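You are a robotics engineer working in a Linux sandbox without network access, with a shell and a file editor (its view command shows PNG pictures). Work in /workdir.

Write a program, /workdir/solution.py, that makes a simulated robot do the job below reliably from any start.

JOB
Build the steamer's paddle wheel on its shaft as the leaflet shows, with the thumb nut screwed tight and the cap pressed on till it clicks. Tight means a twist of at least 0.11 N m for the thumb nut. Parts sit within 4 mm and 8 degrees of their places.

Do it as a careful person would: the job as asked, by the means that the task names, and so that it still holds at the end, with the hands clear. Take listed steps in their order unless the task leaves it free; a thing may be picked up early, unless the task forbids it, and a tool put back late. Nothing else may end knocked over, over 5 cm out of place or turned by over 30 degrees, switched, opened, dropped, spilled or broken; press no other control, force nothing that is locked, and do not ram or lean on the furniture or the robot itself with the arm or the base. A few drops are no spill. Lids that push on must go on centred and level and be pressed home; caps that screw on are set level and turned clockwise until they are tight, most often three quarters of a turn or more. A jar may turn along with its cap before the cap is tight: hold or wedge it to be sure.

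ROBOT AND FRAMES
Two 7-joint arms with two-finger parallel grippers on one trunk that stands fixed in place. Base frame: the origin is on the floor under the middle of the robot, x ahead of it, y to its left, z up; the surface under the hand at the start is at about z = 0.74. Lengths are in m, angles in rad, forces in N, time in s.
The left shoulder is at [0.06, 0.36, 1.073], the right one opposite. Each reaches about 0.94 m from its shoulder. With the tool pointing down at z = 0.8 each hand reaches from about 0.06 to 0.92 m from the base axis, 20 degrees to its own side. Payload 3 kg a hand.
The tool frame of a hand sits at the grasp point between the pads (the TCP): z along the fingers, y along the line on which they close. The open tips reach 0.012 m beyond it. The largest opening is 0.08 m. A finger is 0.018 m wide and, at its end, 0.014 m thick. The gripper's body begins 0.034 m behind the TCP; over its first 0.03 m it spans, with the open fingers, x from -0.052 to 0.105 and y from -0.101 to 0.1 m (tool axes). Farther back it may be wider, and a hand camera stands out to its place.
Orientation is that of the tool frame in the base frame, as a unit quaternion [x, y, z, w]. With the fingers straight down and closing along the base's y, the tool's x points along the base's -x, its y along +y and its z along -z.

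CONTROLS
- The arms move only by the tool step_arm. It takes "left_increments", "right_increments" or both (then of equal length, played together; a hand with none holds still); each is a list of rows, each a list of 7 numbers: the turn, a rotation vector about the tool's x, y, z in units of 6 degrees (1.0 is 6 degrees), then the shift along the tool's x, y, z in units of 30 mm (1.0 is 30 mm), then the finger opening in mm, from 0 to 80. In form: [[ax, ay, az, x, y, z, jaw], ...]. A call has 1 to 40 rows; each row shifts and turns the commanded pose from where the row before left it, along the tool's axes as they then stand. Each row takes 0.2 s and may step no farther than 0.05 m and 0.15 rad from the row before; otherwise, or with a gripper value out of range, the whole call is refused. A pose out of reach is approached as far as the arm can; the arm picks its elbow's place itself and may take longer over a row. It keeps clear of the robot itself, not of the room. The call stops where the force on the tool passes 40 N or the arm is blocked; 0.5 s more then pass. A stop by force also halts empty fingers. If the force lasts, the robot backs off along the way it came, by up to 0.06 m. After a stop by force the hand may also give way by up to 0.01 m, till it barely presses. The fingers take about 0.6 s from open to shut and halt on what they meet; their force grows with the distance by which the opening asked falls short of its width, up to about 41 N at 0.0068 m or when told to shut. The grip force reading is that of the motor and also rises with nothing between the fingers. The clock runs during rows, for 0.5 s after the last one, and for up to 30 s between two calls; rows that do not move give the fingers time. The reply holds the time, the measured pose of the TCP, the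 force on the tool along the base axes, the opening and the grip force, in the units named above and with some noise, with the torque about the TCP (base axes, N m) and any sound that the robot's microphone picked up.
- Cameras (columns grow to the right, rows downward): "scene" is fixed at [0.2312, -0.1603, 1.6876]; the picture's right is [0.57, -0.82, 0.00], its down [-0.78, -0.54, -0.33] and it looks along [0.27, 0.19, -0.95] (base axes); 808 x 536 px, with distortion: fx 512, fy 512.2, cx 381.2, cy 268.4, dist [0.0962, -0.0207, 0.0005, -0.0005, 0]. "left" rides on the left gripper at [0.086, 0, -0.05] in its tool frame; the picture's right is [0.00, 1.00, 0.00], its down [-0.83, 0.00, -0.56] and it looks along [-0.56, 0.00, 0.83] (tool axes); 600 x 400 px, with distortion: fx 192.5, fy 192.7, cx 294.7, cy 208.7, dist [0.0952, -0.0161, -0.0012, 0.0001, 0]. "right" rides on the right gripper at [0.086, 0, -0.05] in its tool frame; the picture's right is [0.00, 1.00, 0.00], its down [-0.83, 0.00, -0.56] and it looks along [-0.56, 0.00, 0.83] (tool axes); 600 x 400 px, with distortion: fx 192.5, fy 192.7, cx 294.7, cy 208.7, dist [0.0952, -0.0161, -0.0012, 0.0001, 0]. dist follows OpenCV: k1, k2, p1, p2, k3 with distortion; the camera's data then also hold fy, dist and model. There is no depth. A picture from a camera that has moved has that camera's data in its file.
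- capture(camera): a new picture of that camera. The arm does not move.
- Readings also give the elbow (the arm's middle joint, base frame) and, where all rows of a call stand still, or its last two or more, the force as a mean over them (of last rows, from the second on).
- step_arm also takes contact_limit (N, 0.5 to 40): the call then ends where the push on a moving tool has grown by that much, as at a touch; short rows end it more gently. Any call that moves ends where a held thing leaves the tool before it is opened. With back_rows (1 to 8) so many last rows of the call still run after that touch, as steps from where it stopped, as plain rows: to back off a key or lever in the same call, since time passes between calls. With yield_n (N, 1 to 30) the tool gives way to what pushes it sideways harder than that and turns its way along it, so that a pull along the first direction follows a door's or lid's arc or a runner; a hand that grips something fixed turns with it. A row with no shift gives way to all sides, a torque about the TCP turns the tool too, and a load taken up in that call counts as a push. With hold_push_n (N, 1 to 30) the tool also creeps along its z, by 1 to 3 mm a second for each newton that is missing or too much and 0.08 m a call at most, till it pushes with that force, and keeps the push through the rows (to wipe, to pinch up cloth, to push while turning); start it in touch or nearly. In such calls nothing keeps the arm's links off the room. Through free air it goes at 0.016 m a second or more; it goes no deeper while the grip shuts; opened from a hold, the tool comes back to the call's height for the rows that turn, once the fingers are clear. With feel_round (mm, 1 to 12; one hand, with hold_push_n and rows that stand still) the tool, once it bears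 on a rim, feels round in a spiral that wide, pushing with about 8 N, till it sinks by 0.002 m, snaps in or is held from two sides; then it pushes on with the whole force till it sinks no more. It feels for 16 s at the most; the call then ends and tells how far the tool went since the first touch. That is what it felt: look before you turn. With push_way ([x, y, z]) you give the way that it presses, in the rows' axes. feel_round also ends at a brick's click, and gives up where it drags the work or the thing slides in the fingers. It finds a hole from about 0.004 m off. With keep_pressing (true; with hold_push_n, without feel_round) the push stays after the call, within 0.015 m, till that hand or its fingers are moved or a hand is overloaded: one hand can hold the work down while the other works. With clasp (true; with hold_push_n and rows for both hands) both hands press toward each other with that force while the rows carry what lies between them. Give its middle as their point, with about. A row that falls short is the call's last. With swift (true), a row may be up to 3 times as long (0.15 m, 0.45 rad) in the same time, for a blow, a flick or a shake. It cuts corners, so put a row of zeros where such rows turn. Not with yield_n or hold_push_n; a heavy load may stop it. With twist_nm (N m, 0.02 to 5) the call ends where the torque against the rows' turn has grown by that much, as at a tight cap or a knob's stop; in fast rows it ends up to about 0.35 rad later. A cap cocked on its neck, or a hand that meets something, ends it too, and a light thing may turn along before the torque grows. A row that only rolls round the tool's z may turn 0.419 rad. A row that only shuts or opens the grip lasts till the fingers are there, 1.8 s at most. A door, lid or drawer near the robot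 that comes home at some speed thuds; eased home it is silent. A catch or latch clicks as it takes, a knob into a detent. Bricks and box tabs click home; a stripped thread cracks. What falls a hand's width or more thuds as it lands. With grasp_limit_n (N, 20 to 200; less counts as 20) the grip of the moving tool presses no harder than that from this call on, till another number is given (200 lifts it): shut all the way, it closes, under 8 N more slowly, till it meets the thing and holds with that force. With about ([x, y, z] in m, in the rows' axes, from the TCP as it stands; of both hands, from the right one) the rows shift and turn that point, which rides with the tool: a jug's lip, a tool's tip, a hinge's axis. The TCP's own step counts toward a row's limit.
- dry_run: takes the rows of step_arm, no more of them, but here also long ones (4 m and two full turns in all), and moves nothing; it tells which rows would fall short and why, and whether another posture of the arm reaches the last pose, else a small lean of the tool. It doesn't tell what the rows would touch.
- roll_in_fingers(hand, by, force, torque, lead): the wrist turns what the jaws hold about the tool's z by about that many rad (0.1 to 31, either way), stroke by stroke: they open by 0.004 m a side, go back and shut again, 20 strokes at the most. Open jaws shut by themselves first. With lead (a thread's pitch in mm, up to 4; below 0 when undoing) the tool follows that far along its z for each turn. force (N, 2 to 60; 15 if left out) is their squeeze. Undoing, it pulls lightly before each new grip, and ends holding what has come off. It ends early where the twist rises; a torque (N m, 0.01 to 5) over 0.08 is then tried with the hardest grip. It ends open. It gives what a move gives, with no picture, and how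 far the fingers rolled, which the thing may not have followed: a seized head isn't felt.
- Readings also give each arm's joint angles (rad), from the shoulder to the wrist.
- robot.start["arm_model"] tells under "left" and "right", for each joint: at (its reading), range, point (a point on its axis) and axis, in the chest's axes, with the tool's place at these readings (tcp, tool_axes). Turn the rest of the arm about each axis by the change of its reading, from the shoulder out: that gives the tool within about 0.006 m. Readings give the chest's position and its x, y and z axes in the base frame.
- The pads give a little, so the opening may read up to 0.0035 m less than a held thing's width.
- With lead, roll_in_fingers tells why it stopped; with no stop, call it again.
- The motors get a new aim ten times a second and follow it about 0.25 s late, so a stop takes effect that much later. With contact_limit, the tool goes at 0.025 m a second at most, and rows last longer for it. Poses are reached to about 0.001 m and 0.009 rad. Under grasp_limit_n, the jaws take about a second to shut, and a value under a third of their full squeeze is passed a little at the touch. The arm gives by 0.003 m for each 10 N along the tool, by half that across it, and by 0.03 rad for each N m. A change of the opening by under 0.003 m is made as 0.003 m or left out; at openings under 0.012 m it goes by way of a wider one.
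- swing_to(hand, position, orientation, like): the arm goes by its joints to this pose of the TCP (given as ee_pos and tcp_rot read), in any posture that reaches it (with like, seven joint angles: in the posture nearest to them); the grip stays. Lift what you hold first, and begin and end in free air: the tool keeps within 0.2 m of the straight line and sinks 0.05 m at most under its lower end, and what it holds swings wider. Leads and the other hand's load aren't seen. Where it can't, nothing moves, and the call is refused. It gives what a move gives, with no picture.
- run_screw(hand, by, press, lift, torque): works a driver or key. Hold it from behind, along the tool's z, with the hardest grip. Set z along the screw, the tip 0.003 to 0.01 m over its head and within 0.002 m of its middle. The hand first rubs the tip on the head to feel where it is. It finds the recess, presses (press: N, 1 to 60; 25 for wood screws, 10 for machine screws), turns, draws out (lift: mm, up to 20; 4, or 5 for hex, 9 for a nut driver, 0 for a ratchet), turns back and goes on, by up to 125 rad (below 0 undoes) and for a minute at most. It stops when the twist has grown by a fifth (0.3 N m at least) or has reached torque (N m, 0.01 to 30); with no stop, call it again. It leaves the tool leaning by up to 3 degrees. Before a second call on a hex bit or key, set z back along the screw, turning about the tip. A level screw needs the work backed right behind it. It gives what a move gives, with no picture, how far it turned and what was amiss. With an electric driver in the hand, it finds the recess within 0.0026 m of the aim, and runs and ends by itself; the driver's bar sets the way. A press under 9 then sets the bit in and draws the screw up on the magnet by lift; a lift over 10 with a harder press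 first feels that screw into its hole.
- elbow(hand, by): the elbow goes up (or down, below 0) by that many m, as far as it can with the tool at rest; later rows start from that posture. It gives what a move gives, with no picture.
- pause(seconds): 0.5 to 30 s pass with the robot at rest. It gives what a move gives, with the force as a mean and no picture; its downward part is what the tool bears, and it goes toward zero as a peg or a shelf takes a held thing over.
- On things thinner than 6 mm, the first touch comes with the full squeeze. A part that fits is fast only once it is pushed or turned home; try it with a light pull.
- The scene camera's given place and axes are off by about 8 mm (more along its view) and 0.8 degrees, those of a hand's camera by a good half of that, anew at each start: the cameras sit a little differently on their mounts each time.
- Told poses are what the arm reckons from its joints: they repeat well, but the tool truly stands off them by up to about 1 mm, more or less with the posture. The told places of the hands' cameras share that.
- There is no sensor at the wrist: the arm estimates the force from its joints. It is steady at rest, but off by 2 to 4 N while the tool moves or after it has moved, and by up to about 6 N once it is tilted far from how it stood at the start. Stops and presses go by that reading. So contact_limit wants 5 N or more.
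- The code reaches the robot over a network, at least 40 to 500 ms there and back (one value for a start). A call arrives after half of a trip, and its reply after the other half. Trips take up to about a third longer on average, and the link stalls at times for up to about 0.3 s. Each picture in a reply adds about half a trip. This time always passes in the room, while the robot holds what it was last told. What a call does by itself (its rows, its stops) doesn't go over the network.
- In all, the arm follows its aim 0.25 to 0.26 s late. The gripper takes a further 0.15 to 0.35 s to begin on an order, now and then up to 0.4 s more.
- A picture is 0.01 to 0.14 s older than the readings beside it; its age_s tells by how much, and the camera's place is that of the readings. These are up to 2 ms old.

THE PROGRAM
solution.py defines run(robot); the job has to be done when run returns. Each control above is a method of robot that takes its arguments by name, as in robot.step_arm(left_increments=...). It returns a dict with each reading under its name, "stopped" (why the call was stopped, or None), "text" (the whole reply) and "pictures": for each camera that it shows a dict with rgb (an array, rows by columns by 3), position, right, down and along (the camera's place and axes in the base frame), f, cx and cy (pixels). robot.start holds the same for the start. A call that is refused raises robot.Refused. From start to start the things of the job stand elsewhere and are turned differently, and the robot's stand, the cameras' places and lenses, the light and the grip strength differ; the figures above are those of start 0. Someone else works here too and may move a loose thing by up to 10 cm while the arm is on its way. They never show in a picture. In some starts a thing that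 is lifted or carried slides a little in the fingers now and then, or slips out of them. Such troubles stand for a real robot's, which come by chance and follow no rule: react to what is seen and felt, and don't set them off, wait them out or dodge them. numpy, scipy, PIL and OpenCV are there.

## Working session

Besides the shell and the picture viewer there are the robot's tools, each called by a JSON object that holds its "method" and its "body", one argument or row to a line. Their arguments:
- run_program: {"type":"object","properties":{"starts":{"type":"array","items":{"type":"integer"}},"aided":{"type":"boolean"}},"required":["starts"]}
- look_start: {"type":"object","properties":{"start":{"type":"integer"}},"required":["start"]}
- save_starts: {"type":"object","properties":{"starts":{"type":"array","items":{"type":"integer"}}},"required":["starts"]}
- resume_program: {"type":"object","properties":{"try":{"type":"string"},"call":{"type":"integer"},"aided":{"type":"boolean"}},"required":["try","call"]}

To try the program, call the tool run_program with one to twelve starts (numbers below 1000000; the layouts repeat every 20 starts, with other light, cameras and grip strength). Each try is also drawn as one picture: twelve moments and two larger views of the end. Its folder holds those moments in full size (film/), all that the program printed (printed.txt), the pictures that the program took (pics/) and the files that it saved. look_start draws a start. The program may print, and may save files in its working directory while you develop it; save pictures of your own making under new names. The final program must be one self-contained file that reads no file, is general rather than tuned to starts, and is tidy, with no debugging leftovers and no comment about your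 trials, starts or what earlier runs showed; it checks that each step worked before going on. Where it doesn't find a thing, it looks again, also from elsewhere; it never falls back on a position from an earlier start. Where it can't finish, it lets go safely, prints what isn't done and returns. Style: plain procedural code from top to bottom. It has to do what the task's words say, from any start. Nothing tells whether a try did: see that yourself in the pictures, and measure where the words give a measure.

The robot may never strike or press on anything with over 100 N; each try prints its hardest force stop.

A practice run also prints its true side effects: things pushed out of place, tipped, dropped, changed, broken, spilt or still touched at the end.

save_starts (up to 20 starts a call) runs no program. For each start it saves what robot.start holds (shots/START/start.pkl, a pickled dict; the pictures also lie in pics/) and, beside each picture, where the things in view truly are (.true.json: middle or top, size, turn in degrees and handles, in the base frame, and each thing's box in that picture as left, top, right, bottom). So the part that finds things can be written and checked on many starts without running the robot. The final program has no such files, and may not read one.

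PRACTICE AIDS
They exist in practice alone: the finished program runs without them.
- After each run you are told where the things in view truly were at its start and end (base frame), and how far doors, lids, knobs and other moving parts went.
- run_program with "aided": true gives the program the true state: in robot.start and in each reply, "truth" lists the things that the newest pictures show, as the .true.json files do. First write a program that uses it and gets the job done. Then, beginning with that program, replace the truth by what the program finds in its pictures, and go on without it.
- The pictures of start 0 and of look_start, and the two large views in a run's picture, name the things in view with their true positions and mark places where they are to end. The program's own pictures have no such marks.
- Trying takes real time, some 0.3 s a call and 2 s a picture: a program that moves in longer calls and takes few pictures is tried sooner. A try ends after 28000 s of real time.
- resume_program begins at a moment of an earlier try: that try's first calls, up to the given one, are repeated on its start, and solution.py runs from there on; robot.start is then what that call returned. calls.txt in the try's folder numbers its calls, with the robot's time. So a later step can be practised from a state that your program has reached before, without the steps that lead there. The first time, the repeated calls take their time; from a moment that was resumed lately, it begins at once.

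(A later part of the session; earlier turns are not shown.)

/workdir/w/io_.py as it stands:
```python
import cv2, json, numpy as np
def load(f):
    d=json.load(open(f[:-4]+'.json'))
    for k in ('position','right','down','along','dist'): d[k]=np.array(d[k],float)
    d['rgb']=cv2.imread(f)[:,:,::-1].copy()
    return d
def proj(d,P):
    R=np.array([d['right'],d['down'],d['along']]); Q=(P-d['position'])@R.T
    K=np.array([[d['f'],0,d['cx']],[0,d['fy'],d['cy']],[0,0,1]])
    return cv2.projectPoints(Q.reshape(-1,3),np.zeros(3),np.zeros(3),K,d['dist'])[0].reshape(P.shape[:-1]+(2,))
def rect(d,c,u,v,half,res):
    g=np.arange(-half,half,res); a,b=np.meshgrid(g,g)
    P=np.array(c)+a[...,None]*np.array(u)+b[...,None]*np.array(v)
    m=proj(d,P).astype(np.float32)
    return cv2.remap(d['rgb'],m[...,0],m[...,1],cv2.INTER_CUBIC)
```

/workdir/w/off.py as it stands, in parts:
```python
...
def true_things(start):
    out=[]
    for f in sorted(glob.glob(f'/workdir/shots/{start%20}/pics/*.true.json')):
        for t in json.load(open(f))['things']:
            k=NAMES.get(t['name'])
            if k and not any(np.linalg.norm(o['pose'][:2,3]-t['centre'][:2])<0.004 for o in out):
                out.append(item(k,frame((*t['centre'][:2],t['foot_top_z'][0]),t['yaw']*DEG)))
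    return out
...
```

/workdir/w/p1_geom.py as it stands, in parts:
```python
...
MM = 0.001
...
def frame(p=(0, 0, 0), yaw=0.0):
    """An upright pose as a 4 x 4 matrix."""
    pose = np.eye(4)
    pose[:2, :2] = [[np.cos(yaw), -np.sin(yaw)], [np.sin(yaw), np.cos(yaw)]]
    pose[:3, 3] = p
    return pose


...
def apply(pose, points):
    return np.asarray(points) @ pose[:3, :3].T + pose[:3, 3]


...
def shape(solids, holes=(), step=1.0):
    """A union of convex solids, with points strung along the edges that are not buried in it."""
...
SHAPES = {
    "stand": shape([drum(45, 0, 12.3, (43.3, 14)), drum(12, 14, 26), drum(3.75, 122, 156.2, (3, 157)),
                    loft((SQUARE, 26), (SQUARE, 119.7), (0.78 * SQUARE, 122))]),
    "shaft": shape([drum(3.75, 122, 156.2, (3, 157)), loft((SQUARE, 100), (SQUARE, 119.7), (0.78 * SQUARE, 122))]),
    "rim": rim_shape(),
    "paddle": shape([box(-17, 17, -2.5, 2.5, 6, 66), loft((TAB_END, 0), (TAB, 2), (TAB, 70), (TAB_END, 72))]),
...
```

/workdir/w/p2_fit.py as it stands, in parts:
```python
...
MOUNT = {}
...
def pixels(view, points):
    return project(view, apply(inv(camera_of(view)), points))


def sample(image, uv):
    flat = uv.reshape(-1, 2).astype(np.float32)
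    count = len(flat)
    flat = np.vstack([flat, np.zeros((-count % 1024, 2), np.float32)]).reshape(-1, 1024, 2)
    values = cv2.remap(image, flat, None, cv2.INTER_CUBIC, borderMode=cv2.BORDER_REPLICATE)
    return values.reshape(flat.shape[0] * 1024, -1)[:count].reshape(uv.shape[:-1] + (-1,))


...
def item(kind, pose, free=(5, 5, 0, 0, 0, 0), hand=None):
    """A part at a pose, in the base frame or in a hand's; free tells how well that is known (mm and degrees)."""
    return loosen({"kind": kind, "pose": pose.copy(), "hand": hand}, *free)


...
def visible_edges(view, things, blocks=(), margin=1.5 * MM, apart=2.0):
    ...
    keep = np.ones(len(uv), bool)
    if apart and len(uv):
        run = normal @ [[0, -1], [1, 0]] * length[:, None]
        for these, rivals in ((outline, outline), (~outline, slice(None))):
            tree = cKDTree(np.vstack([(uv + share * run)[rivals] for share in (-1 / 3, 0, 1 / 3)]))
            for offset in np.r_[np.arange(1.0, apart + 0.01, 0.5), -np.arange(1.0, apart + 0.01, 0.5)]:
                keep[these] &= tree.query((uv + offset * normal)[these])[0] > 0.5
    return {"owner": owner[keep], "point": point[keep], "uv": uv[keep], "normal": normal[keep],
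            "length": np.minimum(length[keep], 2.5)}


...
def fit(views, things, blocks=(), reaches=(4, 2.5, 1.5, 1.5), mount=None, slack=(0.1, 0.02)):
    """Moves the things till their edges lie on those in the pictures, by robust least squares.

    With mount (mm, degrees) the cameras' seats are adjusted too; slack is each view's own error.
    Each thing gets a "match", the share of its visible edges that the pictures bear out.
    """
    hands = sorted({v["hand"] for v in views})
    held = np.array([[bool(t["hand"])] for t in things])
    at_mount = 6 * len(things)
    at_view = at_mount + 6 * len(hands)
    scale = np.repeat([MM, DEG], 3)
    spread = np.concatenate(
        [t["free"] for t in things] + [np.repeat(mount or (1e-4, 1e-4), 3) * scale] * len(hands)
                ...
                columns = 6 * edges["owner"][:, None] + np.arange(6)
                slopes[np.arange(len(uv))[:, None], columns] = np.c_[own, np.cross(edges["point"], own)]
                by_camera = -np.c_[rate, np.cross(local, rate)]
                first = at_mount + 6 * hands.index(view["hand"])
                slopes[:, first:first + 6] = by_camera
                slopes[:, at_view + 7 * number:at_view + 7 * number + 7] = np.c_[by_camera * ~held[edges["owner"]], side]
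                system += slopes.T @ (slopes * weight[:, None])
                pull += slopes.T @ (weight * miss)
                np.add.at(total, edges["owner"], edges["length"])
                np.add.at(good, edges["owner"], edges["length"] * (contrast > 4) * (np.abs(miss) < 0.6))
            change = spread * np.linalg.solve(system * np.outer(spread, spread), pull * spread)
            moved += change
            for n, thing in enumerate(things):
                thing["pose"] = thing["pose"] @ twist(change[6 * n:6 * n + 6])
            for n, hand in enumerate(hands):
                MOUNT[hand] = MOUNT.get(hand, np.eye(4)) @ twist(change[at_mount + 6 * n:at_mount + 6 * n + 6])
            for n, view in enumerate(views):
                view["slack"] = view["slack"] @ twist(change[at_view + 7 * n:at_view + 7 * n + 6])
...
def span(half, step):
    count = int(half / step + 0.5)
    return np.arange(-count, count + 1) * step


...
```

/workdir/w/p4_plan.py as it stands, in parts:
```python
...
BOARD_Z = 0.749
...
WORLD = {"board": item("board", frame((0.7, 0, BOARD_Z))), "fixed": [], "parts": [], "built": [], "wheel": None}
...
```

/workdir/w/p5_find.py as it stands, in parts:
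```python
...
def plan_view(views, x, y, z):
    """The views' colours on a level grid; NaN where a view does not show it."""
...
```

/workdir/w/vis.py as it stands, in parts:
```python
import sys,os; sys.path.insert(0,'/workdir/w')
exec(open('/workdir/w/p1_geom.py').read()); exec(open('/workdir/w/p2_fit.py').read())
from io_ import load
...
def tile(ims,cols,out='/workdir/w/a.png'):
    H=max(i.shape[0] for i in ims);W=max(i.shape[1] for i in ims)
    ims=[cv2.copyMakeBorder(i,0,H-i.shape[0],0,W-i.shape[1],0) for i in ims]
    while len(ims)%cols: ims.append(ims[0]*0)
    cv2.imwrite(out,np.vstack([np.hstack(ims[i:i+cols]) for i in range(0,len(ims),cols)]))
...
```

```bash
cd /workdir; cat w/p6_job.py; cat w/dev.py; cat w/mk.py
```

```text
# ---------------------------------------------------------------- handling the parts

# For each kind of part: the height of the grip over its foot and its width there (mm), and the turn that repeats it.
GRIP = {"rim": (20, 25, 90), "sleeve": (49, 22, 0), "paddle": (64, 5, 180), "pulley": (14.5, 44, 90),
        "collar": (14, 22, 0), "nut": (17, 26, 0), "cap": (15.5, 16, 0)}
SEAT = {"rim": 26, "sleeve": 44, "top rim": 92, "pulley": 110, "collar": 122, "nut": 132, "cap": 146}
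SLOTS = [frame(yaw=n * np.pi / 4) @ frame((48 * MM, 0, 26 * MM)) for n in range(8)]
SHAFT_TIP = 0.157
PADDLE_LEAN = 18 * DEG


def others(*things):
    """What else is known to stand about, as shapes that may hide these things."""
    near = [t for t in WORLD["fixed"] + WORLD["parts"] + [WORLD["wheel"]]
            if not t["hand"] and not any(t is thing for thing in things)]
    return [(SHAPES[t["kind"]], t["pose"]) for t in near]


def grasp_pose(part, yaw, lean):
    return pointing(apply(part["pose"], (0, 0, GRIP[part["kind"]][0] * MM)), yaw, lean)


def plan_grasp(part, hands, leans):
    """The hand, yaw and lean with which the part is best taken, and how hard that is."""
    points, jaw = obstacles(but=[part]), GRIP[part["kind"]][1] + 12
    turns = {"paddle": (0, 180), "rim": np.arange(22.5, 360, 45)}.get(part["kind"], np.arange(0, 360, 15))
    yaws = yaw_of(part["pose"]) + np.array(turns) * DEG
    return min((effort(hand, grasp_pose(part, yaw, lean), jaw, points) + 3 * abs(lean), hand, yaw, lean)
               for hand in hands for yaw in yaws for lean in leans)


def standing(thing, shift=2, turn=2):
    """Readies a thing that stands upright at a known height for a fit."""
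    thing["pose"][2, 3] = rest_height(thing["kind"])
    return loosen(thing, shift, shift, 0.4, 0, 0, turn * (thing["kind"] in ("wheel", "shaft", "rim", "paddle", "pulley")))


def pick(part, hand, yaw, lean):
    kind = part["kind"]
    height, width, period = GRIP[kind]
    take_turn(hand)
    travel(hand, raised(grasp_pose(part, yaw, lean), 0.05), jaw=width + 12)
    views = [look(hand)]
    search(views, part, span(4, 1), span(4, 1), yaw=span(6, 1.5) if period else (0,), blocks=others(part))
    fit(views, [standing(part)], others(part))
    if kind == "paddle":
        part["pose"] = frame(part["pose"][:3, 3], yaw + np.pi + wrap(yaw_of(part["pose"]) - yaw, np.pi))
        yaw = yaw_of(part["pose"]) + np.pi
    goal = grasp_pose(part, yaw, lean)
    glide(hand, raised(goal, 0.018))
    glide(hand, goal, pace=0.005, contact_limit=8)
    views.append(look(hand))
    fit(views, [standing(part)], others(part), reaches=(2, 1.5))
    part["pose"][2, 3] = rest_height(kind)
    glide(hand, jaw=0)
    part.update(pose=inv(tool_of(hand)) @ part["pose"], hand=hand)
    part["pose"][1, 3] -= apply(part["pose"], (0, 0, height * MM))[1]
    ARM[hand]["load"] = part
    glide(hand, raised(ARM[hand]["aim"], 0.012), pace=0.006)


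def seat_pose(seat, turn=0.0):
    return WORLD["wheel"]["pose"] @ seat @ frame(yaw=turn)


def plan_seat(part, seat):
    """The turn about its own axis at which the held part is best brought to its seat."""
    points = obstacles(but=[WORLD["wheel"]])
    turns = [0] if part["kind"] == "paddle" else np.arange(0, 360, GRIP[part["kind"]][2] or 15) * DEG
    poses = [seat_pose(seat, turn) @ inv(part["pose"]) for turn in turns]
    return min((effort(part["hand"], raised(p, max(0, BOARD_Z + 0.12 - p[2, 3]) * (part["kind"] != "paddle")), 40,
                       points), turn) for p, turn in zip(poses, turns))


def sight_wheel(views, held=()):
    blocks = others(WORLD["wheel"]) + [(SHAPES[p["kind"]], placed(p, views[0])) for p in held]
    search(views[:1], WORLD["wheel"], span(4, 1), span(4, 1), yaw=span(4, 2), blocks=blocks)
    fit(views, [standing(WORLD["wheel"]), *held], others(WORLD["wheel"]))


def sight_shaft(views, held=()):
    """Corrects the wheel's place by the top of its shaft."""
    wheel = WORLD["wheel"]
    shaft = standing(item("shaft", wheel["pose"]))
    blocks = [(SHAPES[kind], wheel["pose"] @ seat) for kind, seat in WORLD["built"][1:]]
    search(views[:1], shaft, span(3, 0.5), span(3, 0.5), blocks=blocks + [(SHAPES[p["kind"]], placed(p, views[0])) for p in held])
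    fit(views, [shaft, *held], blocks, reaches=(2.5, 1.5, 1.5))
    wheel["pose"] = shaft["pose"]


def line_up(part, seat, turn, entry):
    """Brings the held part's foot just over where it enters, steering by pictures of both."""
    hand, wheel = part["hand"], WORLD["wheel"]
    loosen(part, 0.6, 0.2, 0.4, 0.3, 0.3, 1 * bool(GRIP[part["kind"]][2]))

    def over(height):
        return raised(seat_pose(seat, turn), entry - seat[2, 3] + height) @ inv(part["pose"])

    travel(hand, over(0.03))
    views = [look(hand)]
    sight_wheel(views, [part])
    glide(hand, over(0.014), pace=0.01)
    views.append(look(hand))
    if len(WORLD["built"]) > 1:
        fit(views, [standing(wheel), part], others(wheel), reaches=(2, 1.5))
    else:
        sight_shaft(views, [part])
    glide(hand, over(0.004), pace=0.005)


def move_wheel(goal):
    """Lifts the stand a little by its shaft and sets it down at the goal."""
    wheel, points = WORLD["wheel"], obstacles(but=[WORLD["wheel"]])
    height, width = (0.143, 26) if any(kind == "nut" for kind, _ in WORLD["built"]) else (0.147, 7.5)
    turn = wrap(yaw_of(goal) - yaw_of(wheel["pose"]))

    def grip(yaw, share=0.0):
        return pointing((1 - share) * wheel["pose"][:3, 3] + share * goal[:3, 3] + (0, 0, height), yaw + share * turn)

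    def cost(hand, yaw):
        efforts = [effort(hand, grip(yaw, share), 40, points) for share in (0, 0.5, 1)]
        if np.isinf(max(efforts)) or abs(posture(hand, grip(yaw, 1))[6] - posture(hand, grip(yaw))[6]) > abs(turn) + 1:
            return np.inf
        return max(efforts) + (hand != ARM["busy"])

    hard, hand, yaw = min((cost(hand, yaw), hand, yaw) for hand in HANDS for yaw in span(180, 20) * DEG)
    if np.isinf(hard):
        raise Unfinished("the stand cannot be moved")
    take_turn(hand)
    travel(hand, raised(grip(yaw), 0.045), jaw=width + 14)
    views = [look(hand)]
    sight_wheel(views)
    glide(hand, grip(yaw), pace=0.01, contact_limit=8)
    glide(hand, jaw=0)
    in_hand = inv(tool_of(hand)) @ wheel["pose"]
    for share, pace in ((0, 0.003), (0.5, 0.008), (1, 0.008)):
        glide(hand, raised(grip(yaw, share), 0.007), pace=pace)
        print("   carried", sm(inv(grip(yaw, share)) @ tool_of(hand)), ARM["reading"][hand + "_contact_force"], gap_of(hand))
    glide(hand, grip(yaw, 1), pace=0.002)
    glide(hand, jaw=width + 14)
    wheel["pose"] = frame((tool_of(hand) @ in_hand)[:3, 3], yaw_of(tool_of(hand) @ in_hand))
    glide(hand, raised(ARM[hand]["aim"], 0.045), pace=0.02)
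    sight_wheel([look(hand)])


def next_slot():
    """The free slot that the right hand reaches best; the stand is turned if it reaches none well."""
    wheel, points = WORLD["wheel"], obstacles(but=[WORLD["wheel"]])
    free = [n for n, slot in enumerate(SLOTS) if not any(slot is seat or np.allclose(slot, seat) for _, seat in WORLD["built"])]
    paddles = [item("paddle", seat_pose(slot)) for slot in SLOTS]
    efforts = np.array([effort("right", grasp_pose(p, yaw_of(p["pose"]) + np.pi, PADDLE_LEAN), 17, points) for p in paddles])
    easy = efforts < efforts.min() + 1
    print("   slots", r1(efforts), free)
    steps = 0
    if not easy[free].any():
        steps = max(range(-3, 5), key=lambda k: (np.roll(easy, -k)[free].sum(), -abs(k)))
        move_wheel(wheel["pose"] @ frame(yaw=steps * np.pi / 4))
    return SLOTS[min(free, key=lambda n: efforts[(n + steps) % 8])]


def let_go(hand, rise=0.04):
    part = ARM[hand]["load"]
    glide(hand, jaw=GRIP[part["kind"]][1] + 12)
    part.update(pose=tool_of(hand) @ part["pose"], hand=None)
    ARM[hand]["load"] = None
    glide(hand, raised(ARM[hand]["aim"], rise), pace=0.02)


def build_in(part, seat):
    WORLD["parts"] = [p for p in WORLD["parts"] if p is not part]
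    WORLD["built"].append((part["kind"], seat))
    SHAPES["wheel"] = joined(WORLD["built"])


def put_on(part, seat):
    hand, kind = part["hand"], part["kind"]
    turn = plan_seat(part, seat)[1]
    line_up(part, seat, turn, seat[2, 3] + 6 * MM if kind == "paddle" else SHAFT_TIP)
    goal = seat_pose(seat, turn) @ inv(part["pose"])
    if kind != "paddle":
        goal = raised(goal, max(0, BOARD_Z + SHAFT_TIP - 0.032 - goal[2, 3]))
    glide(hand, goal, pace=0.005, contact_limit=7)
    print("   short by", sm(inv(goal) @ tool_of(hand)))
    let_go(hand)
    views = [look(hand)]
    part["pose"] = seat_pose(seat, turn)
    loosen(part, 1, 1, 3, 2, 2, 3 * bool(GRIP[kind][2]))
    search(views, part, z=np.arange(-2, 30, 1.0), blocks=others(part))
    fit(views, [standing(WORLD["wheel"]), part], others(part, WORLD["wheel"]))
    print("   on wheel", sm(inv(seat_pose(seat, turn)) @ part["pose"]))
    build_in(part, seat)


# ======================= DEV HARNESS
import pickle, time, base64, zlib, sys
np.set_printoptions(suppress=True, linewidth=220)
DEV = {"n": 0, "truth": {}, "views": [], "loud": 1}
NAMES = {'wheel shaft stand': 'stand', 'wheel rim': 'rim', 'spacer sleeve': 'sleeve', 'paddle board': 'paddle',
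         'belt pulley': 'pulley', 'thrust collar': 'collar', 'thumb nut': 'nut', 'shaft cap': 'cap'}
def sm(T): return np.round(untwist(T) / np.repeat([MM, DEG], 3), 1)
def r1(v, k=1): return np.round(np.array(v) * k, 1)
class Spy:
    def __init__(s, robot): s.r = robot; s.start = robot.start; s.Refused = robot.Refused
    def __getattr__(s, name):
        def f(**kw):
            DEV["n"] += 1; t = time.time()
            r = getattr(s.r, name)(**kw)
            DEV["last"] = r.get("truth") or DEV.get("last")
            hand = kw.get("hand") or kw.get("camera") or [k for k in kw if k.endswith("increments")][0].split("_")[0]
            if name != "capture":
                known = ("time_s", "left_", "right_", "chest", "left joints allow", "right joints allow")
                extra = [l for l in r["text"].split("\n") if l.strip() and not l.strip().startswith(known) and l.strip() != r["stopped"]]
                opts = {k: v for k, v in kw.items() if not k.endswith("increments") and k not in ("hand", "position", "orientation", "like")}
                if opts or extra or r["stopped"] or DEV["loud"] > 1:
                    print(f"#{DEV['n']} t{r['time_s']:.0f} {name} {hand[0]} {opts} p{r1(r[hand + '_ee_pos'], 1000)} F{r1(r[hand + '_contact_force'])} Tz{r[hand + '_ft_torque'][2]:.2f} gap{r[hand + '_finger_gap'] * 1000:.1f} gf{r[hand + '_gripper_force']:.0f}", (r["stopped"] or "")[:75], *extra)
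            return r
        return f
_look, _fit = look, fit
def look(hand):
    v = _look(hand); v["n"] = DEV["n"]
    DEV["views"].append({k: v[k] for k in ("n", "hand", "told", "tool", "gap")})
    pickle.dump(DEV["views"], open("views.pkl", "wb"))
    return v
def fit(views, things, blocks=(), **kw):
    before = [t["pose"].copy() for t in things]
    _fit(views, things, blocks, **kw)
    if not DEV["loud"]: return
    DEV.setdefault("fits", []).append({"views": [(v["n"], v["slack"], v["bias"]) for v in views], "before": before, "things": [dict(t) for t in things], "built": list(WORLD["built"]), "mount": dict(MOUNT), "kw": kw,
        "blocks": [([k for k in SHAPES if SHAPES[k] is b][0], p) for b, p in blocks]})
    pickle.dump(DEV["fits"], open("fits.pkl", "wb"))
    if DEV["loud"] > 0.5: print(f" fit{len(DEV['fits']) - 1}", [v["n"] for v in views][-3:], *[f"| {t['kind']} {'in ' + str(sm(t['pose'] @ twist([0,0,0,0,np.pi,0]))) if t['hand'] else str(r1(t['pose'][:3, 3], 1000)) + f' y{yaw_of(t['pose']) / DEG:.1f}'} d{sm(inv(b) @ t['pose'])} m{t['match']:.2f} n{t['seen']:.0f}" for t, b in list(zip(things, before))[:3]])
def save(name):
    arm = {k: v for k, v in ARM.items() if k not in ("robot", "reading")}
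    pickle.dump((arm, MOUNT, WORLD, DEV["n"], DEV["views"], {k: v for k, v in ARM["reading"].items() if k != "pictures"}), open(f"state_{name}.pkl", "wb"))
    print(f"== saved {name} at call {DEV['n']} t{ARM['reading']['time_s']:.0f}")
def restore(robot):
    arm, mount, world, DEV["n"], DEV["views"], reading = pickle.loads(zlib.decompress(base64.b64decode(STATE)))
    ARM.update(arm, robot=Spy(robot), reading=reading); MOUNT.update(mount); WORLD.update(world)
    SHAPES["wheel"] = joined(WORLD["built"])
def truth(kind):
    return [(r1(t["centre"], 1000), t["yaw"], t["tilt"]) for t in DEV["last"] or [] if NAMES.get(t["name"]) == kind]
def part_of(kind): return [p for p in WORLD["parts"] if p["kind"] == kind][0]
def seat_of(name): return frame((0, 0, SEAT[name] * MM))
def from_truth(robot):
    for t in robot.start['truth']:
        k=NAMES.get(t['name'])
        if not k: continue
        it=item(k,frame((*t['centre'][:2],t['foot_top_z'][0]),t['yaw']*DEG),(2,2,0.5,0,0,2))
        if k=='stand': WORLD['built']=[('stand',np.eye(4))]; SHAPES['wheel']=joined(WORLD['built']); it['kind']='wheel'; WORLD['wheel']=it
        elif k!='paddle' and not any(np.linalg.norm(p['pose']-it['pose'])<0.005 for p in WORLD['parts']): WORLD['parts'].append(it)
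    WORLD['parts']+=[item('paddle',WORLD['board']['pose']@p) for p in RACK_PLACES]
    P=np.array([t['centre'][:2] for t in robot.start['truth'] if t['name']=='paddle board'])
    Q=np.array([p['pose'][:2,3] for p in WORLD['parts'][-8:]])
    print('calib err',r1(np.mean([Q[np.linalg.norm(Q-p,axis=1).argmin()]-p for p in P],0),1000),[sm(EYE@MOUNT[h]@inv(EYE)) for h in HANDS],len(WORLD['parts']))
def paddle_step():
    slot=next_slot()
    plan,n=min((plan_grasp(p,['right'],[PADDLE_LEAN]),n) for n,p in enumerate(WORLD['parts']) if p['kind']=='paddle'); p=WORLD['parts'][n]
    pick(p,*plan[1:]); put_on(p,slot)
"""mk.py main.py [state.pkl] -> solution.py"""
import sys,glob,base64,zlib
s=''.join(open(f).read() for f in sorted(glob.glob('/workdir/w/p[0-9]_*.py')))
if len(sys.argv)>1:
    s+=open('/workdir/w/dev.py').read()
    if len(sys.argv)>2: s+='STATE=%r\n'%base64.b64encode(zlib.compress(open(sys.argv[2],'rb').read())).decode()
    s+=open(sys.argv[1]).read()
compile(s,'solution.py','exec'); open('/workdir/solution.py','w').write(s); print(len(s.split('\n')),'lines')
```

```bash
cd /workdir; cat w/off.py; cat w/m1.py; cat w/m2.py; cat w/m3.py; cat w/t17.py; cat w/t27.py; ls runs; ls shots | head -50
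```

```text
"""offline access to a run"""
import sys,os,glob,pickle,time,json; sys.path.insert(0,'/workdir/w')
for _f in sorted(glob.glob('/workdir/w/p[0-9]_*.py')): exec(open(_f).read())
from io_ import load
_s=open('/workdir/w/vis.py').read(); exec(_s[_s.index('def draw('):])
def rundir(r): return glob.glob(f'/workdir/runs/{int(r):03d}_*')[0] if not str(r).count('_') else f'/workdir/runs/{r}'
def views_of(r):
    d=rundir(r); out={}
    F=sorted([f for f in glob.glob(d+'/pics/*.png') if '/000_' not in f and 'scene' not in f],key=lambda f:int(os.path.basename(f).split('_')[0]))
    for m,f in list(zip(pickle.load(open(d+'/views.pkl','rb'))[::-1],F[::-1]))[::-1]:
        assert m['hand'] in f
        v=make_view(m['hand'],load(f),m['tool'],m['gap']); v['cam']=v['told']; v['told']=m['told']; v['file']=f"      {m['n']}{m['hand'][0]}.png"; v['path']=f; v['n']=m['n']; out[m['n']]=v
    return out
def redo(r,k,V=None):
    V=V or views_of(r); f=pickle.load(open(rundir(r)+'/fits.pkl','rb'))[k]
    MOUNT.clear(); MOUNT.update(f['mount'])
    if f['built']: SHAPES['wheel']=joined(f['built'])
    vs=[dict(V[n],slack=s,bias=b) for n,s,b in f['views']]
    return vs,f['things'],[(SHAPES[k],p) for k,p in f['blocks']],f
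def mounts(): return [sm(EYE@MOUNT[h]@inv(EYE)) for h in HANDS if h in MOUNT]
NAMES = {'wheel shaft stand': 'stand', 'wheel rim': 'rim', 'spacer sleeve': 'sleeve', 'paddle board': 'paddle',
         'belt pulley': 'pulley', 'thrust collar': 'collar', 'thumb nut': 'nut', 'shaft cap': 'cap'}
def true_things(start):
    out=[]
    for f in sorted(glob.glob(f'/workdir/shots/{start%20}/pics/*.true.json')):
        for t in json.load(open(f))['things']:
            k=NAMES.get(t['name'])
            if k and not any(np.linalg.norm(o['pose'][:2,3]-t['centre'][:2])<0.004 for o in out):
                out.append(item(k,frame((*t['centre'][:2],t['foot_top_z'][0]),t['yaw']*DEG)))
    return out
def probe_views(d):
    out=[]
    for f in sorted(glob.glob(f'/workdir/runs/{d}/pics/*.png')):
        if '/000_' in f: continue
        hand=f.split('_')[-1][:-4]; v=make_view(hand,load(f)); v['tool']=v['told']@inv(EYE); v['file']=f; out.append(v)
    return out

def run(robot):
    wake(Spy(robot)); DEV['loud']=0.5
    views=survey(); from_truth(robot); WORLD['home']=WORLD['wheel']['pose'].copy()
    save('survey')
    for kind in ('rim','sleeve'):
        p=part_of(kind); plan=plan_grasp(p,HANDS[:1],[0])
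        pick(p,*plan[1:]); put_on(p,seat_of(kind)); print(truth(kind),truth('stand')); save(kind)
    for n in range(8):
        paddle_step(); save(f'paddle{n+1}')
    move_wheel(WORLD['home']); save('turned')
    p=part_of('rim'); plan=plan_grasp(p,HANDS[:1],[0]); DEV['loud']=1
    pick(p,*plan[1:]); save('top_held'); put_on(p,seat_of('top rim')); save('top')

def run(robot):
    wake(Spy(robot)); DEV['loud']=0
    views=survey(); from_truth(robot)

def run(robot):
    restore(robot); LEAFLET[:,0]+=0.04; DEV['loud']=1; DEV['n']=352
    hand='left'; ARM['reading']=robot.start if 'left_ee_pos' in robot.start else ARM['reading']
    call('pause',hand,seconds=0.5) if 0 else None
    ARM['reading']=ARM['robot'].step_arm(left_increments=[[0]*6+[38.0]]); ARM[hand]['aim']=tool_of(hand)
    p=ARM['left']['load']; let_go(hand); build_in(p,seat_of('nut')); WORLD['wheel']['pose']=WORLD['wheel']['pose']@frame(yaw=-7*DEG)
    p=part_of('cap'); plan=plan_grasp(p,HANDS,[0]); print(plan); hand=plan[1]
    pick(p,*plan[1:]); print(gap_of(plan[1])); seat=seat_of('cap')
    def foot(): print('   foot',sm(inv(WORLD['wheel']['pose'])@tool_of(hand)@p['pose']))
    turn = plan_seat(p, seat)[1]
    line_up(p, seat, turn, SHAFT_TIP); save('cap_over'); DEV['loud']=2
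    goal=raised(seat_pose(seat, turn) @ inv(p["pose"]),-0.01)
    for lim in (7,12,20):
        glide(hand, goal, pace=0.002, contact_limit=lim); foot(); look(hand); print(truth('cap'))
    let_go(hand); look(hand); print(truth('cap')); save('cap_on')
from off import *
# feasibility of the whole job in the 20 layouts, by the planner alone
class R: pass
def setup(s):
    r=R(); r.start=pickle.load(open(f'/workdir/shots/{s}/start.pkl','rb')); wake(r)
    T=true_things(s); P=[t for t in T if t['kind']=='paddle']
    yaw=wrap(yaw_of(P[0]['pose'])+np.pi/2,np.pi); b=frame(np.r_[np.mean([p['pose'][:2,3] for p in P],0),BOARD_Z],yaw)@frame((-.01,.226,0))
    WORLD.update(board=item('kit',b),fixed=[item(k,b@p) for k,p in FITTINGS],parts=[t for t in T if t['kind']!='stand'],built=[('stand',np.eye(4))])
    w=[t for t in T if t['kind']=='stand'][0]; w['kind']='wheel'; WORLD['wheel']=w; SHAPES['wheel']=joined(WORLD['built']); return len(P),len(T)
def part_of(kind): return [p for p in WORLD["parts"] if p["kind"] == kind][0]
def seat_of(name): return frame((0, 0, SEAT[name] * MM))
if __name__=='__main__':
  for s in range(20):
    n=setup(s); w=WORLD['wheel']['pose']; out=f"{s} {n} w{np.round(apply(inv(WORLD['board']['pose']),w[:3,3])[:2]*1000)}"
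    def pl(p,leans=[0]):
        global out
        e=[plan_grasp(p,[h],leans)[0] for h in HANDS]; out+=f" {p['kind'][:3]}[{np.linalg.norm(p['pose'][:2,3]-w[:2,3])*1000:.0f}] {e[0]:.1f}/{e[1]:.1f}"
    p=part_of('rim'); pl(p); build_in(p,seat_of('rim')); p=part_of('sleeve'); pl(p); build_in(p,seat_of('sleeve'))
    for k in range(8): build_in(part_of('paddle'),frame(yaw=k*np.pi/4)@frame((.048,0,.026)))
    p=part_of('rim'); pl(p); build_in(p,seat_of('top rim'))
    for k in ('pulley','collar','nut','cap'): p=part_of(k); pl(p); build_in(p,seat_of(k))
    print(out)
from off import *
import warnings; warnings.simplefilter('ignore')
S={}
for d in sorted(glob.glob('/workdir/runs/017_*'))+[rundir(12)]:
    name=os.path.basename(d); VV=views_of(name); V=[VV[n] for n in sorted(VV)[:8]]; MOUNT.clear()
    b=find_board([dict(v) for v in V[:2]]); calibrate(V,b); S[name]=(V,b,dict(MOUNT),int(name.split('start')[1]))
pickle.dump(S,open('surveys.pkl','wb'))
ims=[]
for name,(V,b,M,s) in S.items():
    MOUNT.update(M); c=b['pose'][:3,3]
    x=c[0]+np.arange(.2,-.2,-.0015); y=c[1]+np.arange(.36,-.34,-.0015)
    C=plan_view(V,x,y,BOARD_Z+.012)
    P=np.dstack([*np.meshgrid(x,y,indexing='ij'),np.full((len(x),len(y)),BOARD_Z)]); L=apply(inv(b['pose']),P); on=(np.abs(L[...,:2])<[.14,.3]).all(2)
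    wood=np.nanmedian(C[:,on],1); N=np.nanmedian(C/wood[:,None,None],0)
    ims.append(np.clip(np.nan_to_num(N)*110,0,255).astype(np.uint8)[:,:,::-1])
    out=name
    for t in true_things(s):
        if t['kind'] in('paddle',) : continue
        r,h={'stand':(32,14),'rim':(9,18),'sleeve':(9,48),'pulley':(14,12),'collar':(7.5,10),'nut':(8.5,14),'cap':(3,15)}[t['kind']]
        pts=apply(t['pose'],np.c_[circle(r,12),np.full(12,h)]*MM)
        col=np.nanmedian([np.median(sample(v['smooth'],pixels(v,pts))+2,0)/w for v,w in zip(V,wood) if (pixels(v,pts)>3).all() and (pixels(v,pts)<[597,397]).all()],0)
        l=np.log(col); out+=f" {t['kind'][:3]}({l[1]:.1f},{l[0]-l[1]:.2f},{l[2]-l[1]:.2f})"
    print(out, np.round(np.median(wood,0)))
tile(ims,3)
002_start7
003_start0
004_start0
005_start0
006_start0
007_start3
008_start21
008_start22
008_start24
009_start0
011_start0
012_start0
013_start0
014_start0
015_start0
016_start0
017_start101
017_start103
017_start104
017_start105
017_start112
017_start113
017_start116
017_start117
0
1
10
11
12
13
14
15
16
17
18
19
2
21
24
3
4
5
6
7
8
9
```

View /workdir/start0/pics/000_scene.png

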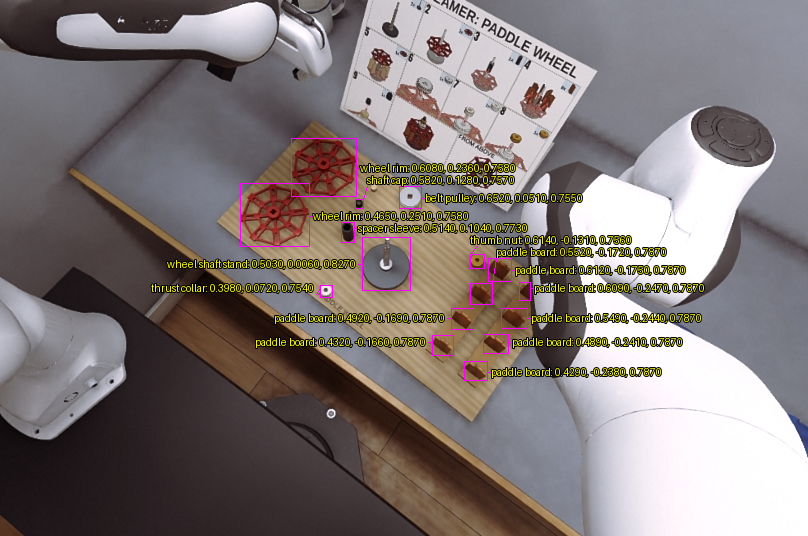

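```bash
cd /workdir/w; python3 - <<'E'
s=open('p2_fit.py').read()
s=s.replace('''"length": np.minimum(length[keep], 2.5)}''','''"length": np.minimum(length[keep], 2.5), "outline": outline[keep]}''')
s=s.replace('''                np.add.at(total, edges["owner"], edges["length"])
                np.add.at(good, edges["owner"], edges["length"] * (contrast > 4) * (np.abs(miss) < 0.6))''','''                outline = edges["length"] * edges["outline"]
                np.add.at(total, edges["owner"], outline)
                np.add.at(good, edges["owner"], outline * np.clip((contrast - 2) / 6, 0, 1) * (np.abs(miss) < 0.7))''')
s=s.replace("the share of its visible edges that","the share of its visible outline that")
open('p2_fit.py','w').write(s)
E
cat > fnd.py <<'E'

# For each kind of part: heights and radius of the discs that it fills (mm), and its colour against the wood's
# as logarithms of the brightness, of red over green and of blue over green, each with its spread.
LOOKS = {"wheel": ((12,), 45, (-0.4, -0.15, 0.33), (0.45, 0.15, 0.2)),
         "rim": ((4,), 67, (-0.9, 0.9, 0.2), (0.6, 0.4, 0.25)),
         "sleeve": ((6, 24, 44), 11, (-1.2, 0.04, 0.25), (0.6, 0.25, 0.3)),
         "pulley": ((11,), 22, (0.4, -0.17, 0.37), (0.35, 0.12, 0.15)),
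         "nut": ((11,), 13, (0, 0.1, -0.7), (0.45, 0.15, 0.3)),
         "collar": ((8,), 11, (0.4, -0.14, 0.32), (0.35, 0.12, 0.15)),
         "cap": ((8,), 8, (-1.1, 0.02, 0.27), (0.6, 0.25, 0.3))}


def tones(views, x, y, z):
    """Plan views of the colours against the wood's, in the terms of LOOKS."""
    board = WORLD["board"]["pose"]
    spots = apply(board, [(x, y, 0) for x in span(0.14, 0.01) for y in span(0.3, 0.01)])
    woods = []
    for view in views:
        uv = pixels(view, spots)
        shown = (uv > 0).all(1) & (uv < view["rgb"].shape[1::-1]).all(1)
        woods.append(np.median(sample(view["smooth"], uv[shown]), 0) + 2)
    red, green, blue = np.moveaxis(np.log(plan_view(views, x, y, z) / np.array(woods)[:, None, None]), 3, 0)
    return np.stack([green, red - green, blue - green], 3)


def likely_spots(kind, views, count=3):
    """The places on the board that have the part's colour and size, and are not taken by another."""
    heights, radius, colour, spread = LOOKS[kind]
    step, board = 1.5 * MM, WORLD["board"]["pose"]
    x, y = board[0, 3] + span(0.3, step), board[1, 3] + span(0.42, step)
    grid = np.dstack(np.meshgrid(x, y, indexing="ij"))
    away = np.hypot(*np.meshgrid(*[span((radius + 7) * MM, step)] * 2)) / MM
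    disc, ring = away < radius - 1, (away > radius + 1.5) & (away < radius + 7)
    score = 0
    for height in heights:
        likeness = np.exp(-0.5 * (((tones(views, x, y, BOARD_Z + height * MM) - colour) / spread) ** 2).sum(3))
        likeness = np.nansum(likeness, 0) / np.maximum(np.isfinite(likeness).sum(0), 1)
        score += cv2.filter2D(likeness, -1, disc / disc.sum() - ring / ring.sum()) / len(heights)
    score[(np.abs((grid - board[:2, 3]) @ board[:2, :2]) > [0.17, 0.33]).any(2)] = -1
    for thing in WORLD["parts"] + [WORLD["wheel"]] * bool(WORLD["wheel"]):
        if thing["kind"] in LOOKS and not thing["hand"]:
            score[np.linalg.norm(grid - thing["pose"][:2, 3], axis=2) < 0.8 * (radius + LOOKS[thing["kind"]][1]) * MM] = -1
    spots = []
    for _ in range(count):
        best = np.unravel_index(score.argmax(), score.shape)
        spots.append((score[best], grid[best]))
        score[np.linalg.norm(grid - grid[best], axis=2) < 1.5 * radius * MM] = -1
    return spots
E
cat > t28.py <<'E'
from off import *
exec(open('fnd.py').read())
import warnings; warnings.simplefilter('ignore')
S=pickle.load(open('surveys.pkl','rb'))
for name,(V,b,M,s) in S.items():
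    MOUNT.update(M); WORLD.update(board=b,parts=[],wheel=None); T=true_things(s); out=name[4:]; t0=time.time()
    SHAPES['wheel']=SHAPES['stand']
    for kind in ('wheel','rim','rim','sleeve','pulley','nut','collar','cap'):
        sp=likely_spots(kind,V); tr=[t for t in T if t['kind']==kind.replace('wheel','stand')]
        e=[min(np.linalg.norm(t['pose'][:2,3]-p) for t in tr)*1000 if tr else -1 for _,p in sp]
        out+=f" {kind[:3]} {sp[0][0]:.2f}/{sp[1][0]:.2f} e{e[0]:.0f}"
        it=item(kind,frame((*sp[0][1],BOARD_Z)))
        WORLD['parts'].append(it)
    print(out,round(time.time()-t0,1))
E
python3 t28.py
```

```text
start101 whe 0.59/0.24 e0 rim 0.27/0.22 e2 rim 0.22/0.02 e1 sle 0.12/0.09 e104 pul 0.66/0.22 e0 nut 0.44/0.07 e1 col 0.61/0.11 e1 cap 0.16/0.14 e182 2.4
start103 whe 0.61/0.23 e0 rim 0.28/0.27 e1 rim 0.27/0.01 e1 sle 0.17/0.13 e264 pul 0.55/0.25 e1 nut 0.63/0.06 e1 col 0.52/0.14 e1 cap 0.19/0.18 e153 2.4
start104 whe 0.48/0.19 e3 rim 0.27/0.24 e2 rim 0.24/0.01 e1 sle 0.13/0.12 e1 pul 0.61/0.23 e1 nut 0.37/0.07 e2 col 0.72/0.15 e2 cap 0.43/0.17 e6 2.4
start105 whe 0.56/0.23 e0 rim 0.29/0.26 e1 rim 0.26/0.01 e2 sle 0.13/0.08 e46 pul 0.62/0.21 e0 nut 0.37/0.06 e1 col 0.61/0.11 e2 cap 0.21/0.20 e263 2.5
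start112 whe 0.48/0.20 e0 rim 0.29/0.24 e1 rim 0.24/0.01 e1 sle 0.14/0.10 e110 pul 0.60/0.23 e1 nut 0.43/0.07 e1 col 0.43/0.12 e3 cap 0.14/0.14 e99 2.5
start113 whe 0.66/0.19 e1 rim 0.27/0.21 e3 rim 0.21/0.01 e1 sle 0.15/0.11 e291 pul 0.69/0.20 e1 nut 0.59/0.07 e2 col 0.53/0.12 e2 cap 0.15/0.14 e424 2.5
start116 whe 0.57/0.16 e1 rim 0.25/0.24 e3 rim 0.24/0.01 e1 sle 0.13/0.08 e256 pul 0.46/0.25 e1 nut 0.38/0.07 e2 col 0.21/0.15 e3 cap 0.19/0.14 e17 2.5
start117 whe 0.64/0.19 e0 rim 0.28/0.27 e1 rim 0.27/0.01 e2 sle 0.14/0.13 e4 pul 0.62/0.25 e2 nut 0.60/0.07 e2 col 0.63/0.12 e1 cap 0.36/0.20 e3 2.5
start0 whe 0.62/0.24 e2 rim 0.27/0.26 e1 rim 0.26/0.01 e1 sle 0.15/0.13 e73 pul 0.57/0.25 e0 nut 0.32/0.07 e3 col 0.59/0.14 e1 cap 0.15/0.15 e106 2.6
```

```bash
cd /workdir/w; cat > t29.py <<'E'
from off import *
exec(open('fnd.py').read())
import warnings; warnings.simplefilter('ignore')
S=pickle.load(open('surveys.pkl','rb'))
ims=[]
for name,(V,b,M,s) in S.items():
    MOUNT.update(M); WORLD.update(board=b,parts=[],wheel=None); T=true_things(s); out=name[4:]; t0=time.time()
    for t in T:
        hs={'sleeve':(6,24,44),'cap':(8,),'collar':(8,),'nut':(11,),'paddle':(40,)}.get(t['kind'],())
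        if t['kind']=='paddle' and 'pad' in out: continue
        for h in hs:
            p=t['pose'][:3,3]; c=tones(V,p[0]+span(.005,.002),p[1]+span(.005,.002),BOARD_Z+h*MM).reshape(-1,3)
            q=np.nanpercentile(c,[25,50,75],0); out+=f" {t['kind'][:3]}{h} "+",".join(f"{q[1,k]:.1f}~{(q[2,k]-q[0,k]):.1f}" for k in range(3))
        if t['kind'] in ('sleeve','cap') and len(ims)<8*6:
            for v in V:
                u=pixels(v,apply(t['pose'],(0,0,.01))).astype(int); im=np.pad(v['rgb'],((200,200),(200,200),(0,0))); u=np.clip(u,[-100,-100],[700,500])+200
                ims.append(cv2.resize(im[u[1]-30:u[1]+30,u[0]-30:u[0]+30,::-1],None,fx=2.5,fy=2.5,interpolation=cv2.INTER_CUBIC))
    print(out)
tile(ims,8)
E
python3 t29.py; grep -n "def tile" -A8 vis.py
```

```text
start101 sle6 -2.1~0.5,0.3~0.1,0.1~0.2 sle24 -1.9~0.7,0.3~0.2,0.2~0.2 sle44 -2.0~1.9,0.1~0.2,0.3~0.1 pad40 -1.1~0.9,0.3~0.5,-0.2~0.4 col8 0.3~0.5,-0.1~0.0,0.4~0.1 nut11 -0.2~0.6,0.1~0.2,-0.7~0.3 cap8 -1.3~1.2,0.1~0.2,0.2~0.4
start103 sle6 -2.1~0.2,0.3~0.1,0.1~0.2 sle24 -1.9~0.3,0.3~0.1,0.1~0.1 sle44 -1.8~1.9,0.1~0.2,0.3~0.1 pad40 -1.3~1.4,0.3~0.5,-0.2~0.5 col8 0.5~0.3,-0.1~0.0,0.3~0.0 nut11 -0.0~0.4,0.1~0.1,-0.7~0.3 cap8 -1.0~0.9,0.1~0.2,0.2~0.2
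start104 sle6 -2.0~0.6,0.3~0.1,0.0~0.1 sle24 -1.9~1.0,0.3~0.3,0.1~0.2 sle44 -1.7~2.2,0.1~0.3,0.3~0.1 pad40 -1.3~1.2,0.4~0.5,-0.3~0.7 col8 0.4~0.4,-0.1~0.0,0.3~0.0 nut11 0.0~0.5,0.0~0.2,-0.5~0.9 cap8 -1.5~1.0,0.1~0.2,0.1~0.3
start105 sle6 -2.1~0.3,0.3~0.1,0.1~0.2 sle24 -2.0~0.2,0.3~0.1,0.1~0.2 sle44 -1.9~2.2,0.1~0.2,0.4~0.1 pad40 -1.1~0.7,0.5~0.3,-0.2~0.3 col8 0.4~0.5,-0.1~0.0,0.4~0.1 nut11 -0.5~0.5,0.2~0.1,-0.7~0.3 cap8 -1.2~1.1,0.1~0.2,0.2~0.3
start112 sle6 -2.1~0.4,0.3~0.1,0.1~0.1 sle24 -2.0~0.3,0.2~0.1,0.2~0.1 sle44 -1.8~2.2,0.1~0.2,0.3~0.1 pad40 -1.2~0.6,0.5~0.3,-0.3~0.3 col8 -0.5~1.8,-0.0~0.4,0.3~0.1 nut11 -0.5~0.7,0.2~0.2,-0.8~0.3 cap8 -1.3~1.1,0.1~0.3,0.1~0.3
start113 sle6 -2.1~0.3,0.3~0.1,0.1~0.1 sle24 -2.0~0.3,0.3~0.1,0.1~0.1 sle44 -2.0~2.1,0.1~0.2,0.3~0.1 pad40 -1.0~1.1,0.4~0.4,-0.2~0.3 col8 0.4~0.8,-0.1~0.1,0.3~0.0 nut11 -0.2~0.5,0.1~0.1,-0.8~0.3 cap8 -1.1~1.2,0.1~0.2,0.2~0.3
start116 sle6 -2.1~0.3,0.3~0.1,0.1~0.2 sle24 -2.0~0.2,0.3~0.1,0.1~0.2 sle44 -1.9~1.9,0.1~0.2,0.3~0.1 pad40 -1.1~1.1,0.4~0.4,-0.2~0.4 col8 0.3~0.8,-0.1~0.1,0.2~0.1 nut11 -0.1~0.6,0.1~0.1,-0.7~0.4 cap8 -1.7~1.1,0.2~0.3,0.1~0.3
start117 sle6 -2.0~0.3,0.3~0.1,0.2~0.2 sle24 -1.8~0.2,0.2~0.1,0.2~0.1 sle44 -1.7~1.7,0.1~0.2,0.3~0.1 pad40 -1.2~0.5,0.5~0.4,-0.2~0.3 col8 0.4~0.3,-0.1~0.0,0.3~0.0 nut11 -0.3~0.3,0.1~0.1,-0.8~0.2 cap8 -1.2~1.0,0.0~0.2,0.3~0.1
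start0 sle6 -1.9~1.3,0.3~0.2,0.1~0.1 sle24 -1.8~1.3,0.2~0.3,0.2~0.2 sle44 -1.6~2.6,0.0~0.2,0.3~0.1 pad40 -1.4~0.6,0.6~0.5,-0.3~0.7 col8 0.5~0.6,-0.1~0.0,0.3~0.0 nut11 -0.4~0.6,0.2~0.2,-0.8~0.3 cap8 -1.5~0.9,0.2~0.2,0.2~0.3
45:def tile(ims,cols,out='/workdir/w/a.png'):
46-    H=max(i.shape[0] for i in ims);W=max(i.shape[1] for i in ims)
47-    ims=[cv2.copyMakeBorder(i,0,H-i.shape[0],0,W-i.shape[1],0) for i in ims]
48-    while len(ims)%cols: ims.append(ims[0]*0)
49-    cv2.imwrite(out,np.vstack([np.hstack(ims[i:i+cols]) for i in range(0,len(ims),cols)]))
50-def show(t): 
51-    u=untwist(t['pose']); return f"{t['kind']} {np.round(u[:3]*1000,2)} yaw {yaw_of(t['pose'])/DEG:.2f} tilt {tilt_of(t['pose'])/DEG:.2f} match {t['match']:.2f} n {t['seen']:.0f} doubt {np.round(t['doubt']/np.repeat([MM,DEG],3),2)}"
52-def sm(T): return np.round(untwist(T)/np.repeat([MM,DEG],3),2)
53-np.set_printoptions(suppress=True,linewidth=200)
```

```bash
cd /workdir/w; sed -i 's/"sleeve": ((6, 24, 44), 11, (-1.2, 0.04, 0.25), (0.6, 0.25, 0.3))/"sleeve": ((6, 22, 38), 11, (-2, 0.2, 0.2), (0.6, 0.3, 0.3))/; s/"cap": ((8,), 8, (-1.1, 0.02, 0.27), (0.6, 0.25, 0.3))/"cap": ((8,), 8, (-1.6, 0.15, 0.2), (0.7, 0.25, 0.25))/' fnd.py; python3 t28.py | sed 's/whe.*sle/sle/; s/pul.*col/col/'
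```

```text
start101 sle 0.32/0.09 e0 col 0.61/0.11 e1 cap 0.33/0.18 e1 2.4
start103 sle 0.42/0.11 e0 col 0.52/0.14 e1 cap 0.41/0.22 e1 2.4
start104 sle 0.28/0.12 e3 col 0.72/0.15 e2 cap 0.48/0.16 e4 2.3
start105 sle 0.40/0.09 e1 col 0.61/0.11 e2 cap 0.38/0.16 e1 2.4
start112 sle 0.39/0.10 e1 col 0.43/0.12 e3 cap 0.40/0.15 e1 2.3
start113 sle 0.40/0.10 e1 col 0.53/0.12 e2 cap 0.32/0.16 e1 2.3
start116 sle 0.36/0.18 e1 col 0.21/0.15 e3 cap 0.46/0.16 e3 2.4
start117 sle 0.49/0.09 e2 col 0.63/0.12 e1 cap 0.37/0.19 e1 2.5
start0 sle 0.31/0.14 e2 col 0.59/0.14 e1 cap 0.46/0.17 e1 2.4
```

View /workdir/w/a.png

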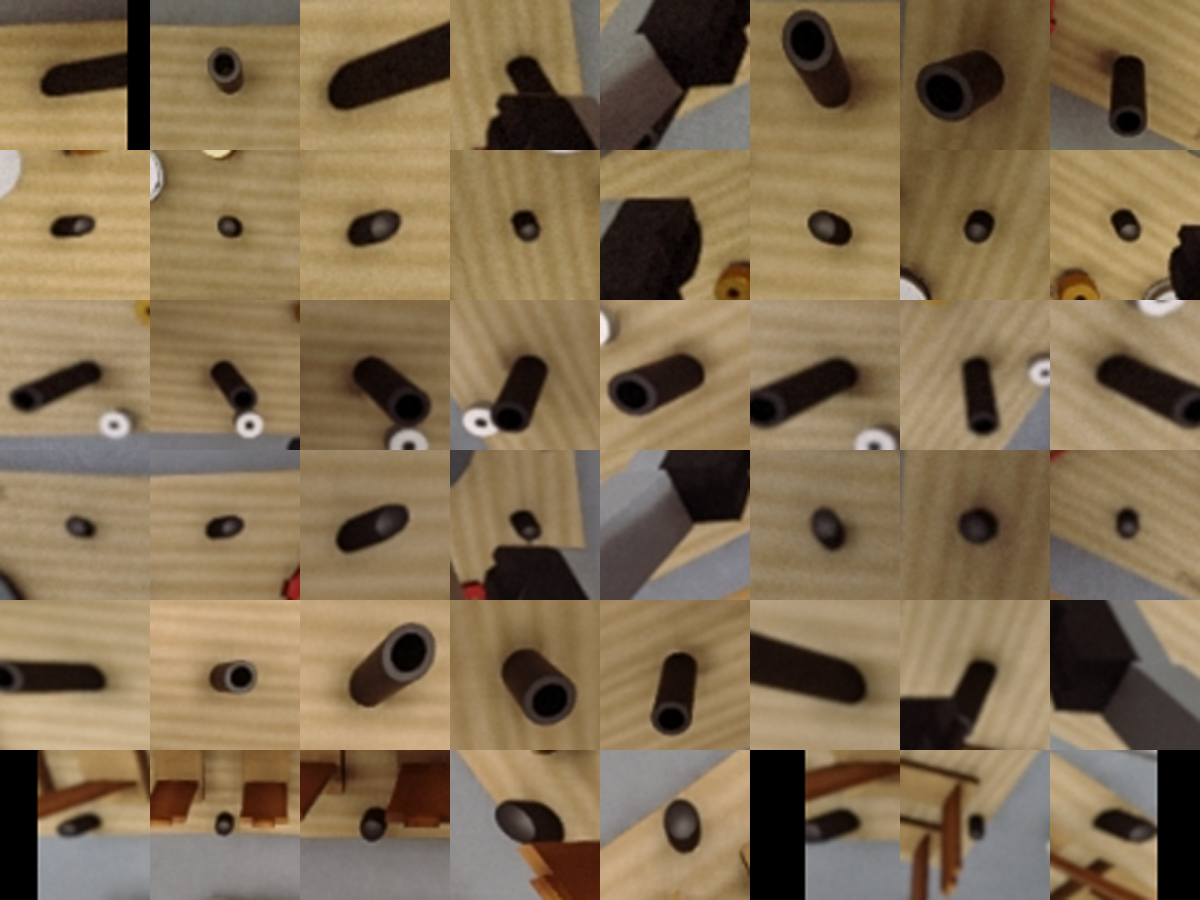

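```bash
cd /workdir/w; cat > t30.py <<'E'
from off import *
exec(open('fnd.py').read())
import warnings; warnings.simplefilter('ignore')
S=pickle.load(open('surveys.pkl','rb'))
ims=[]
for name,(V,b,M,s) in S.items():
    MOUNT.update(M); WORLD.update(board=b,parts=[],wheel=None)
    x=np.arange(.36,.12,-.002); y=np.arange(.38,-.38,-.002)
    P=apply(b['pose'],np.dstack([*np.meshgrid(x,y,indexing='ij'),np.full((len(x),len(y)),-.006)]))
    C=[]
    for v in V:
        uv=pixels(v,P); shown=(uv>2).all(2)&(uv<[597,397]).all(2); C.append(np.where(shown[...,None],sample(v['smooth'],uv),np.nan))
    C=np.array(C)
    ims+=[np.nan_to_num(c).clip(0,255).astype(np.uint8)[:,:,::-1] for c in (C[0],C[1],np.nanmedian(C,0))]
tile(ims,3)
E
python3 t30.py
```

```text
(no output)
```

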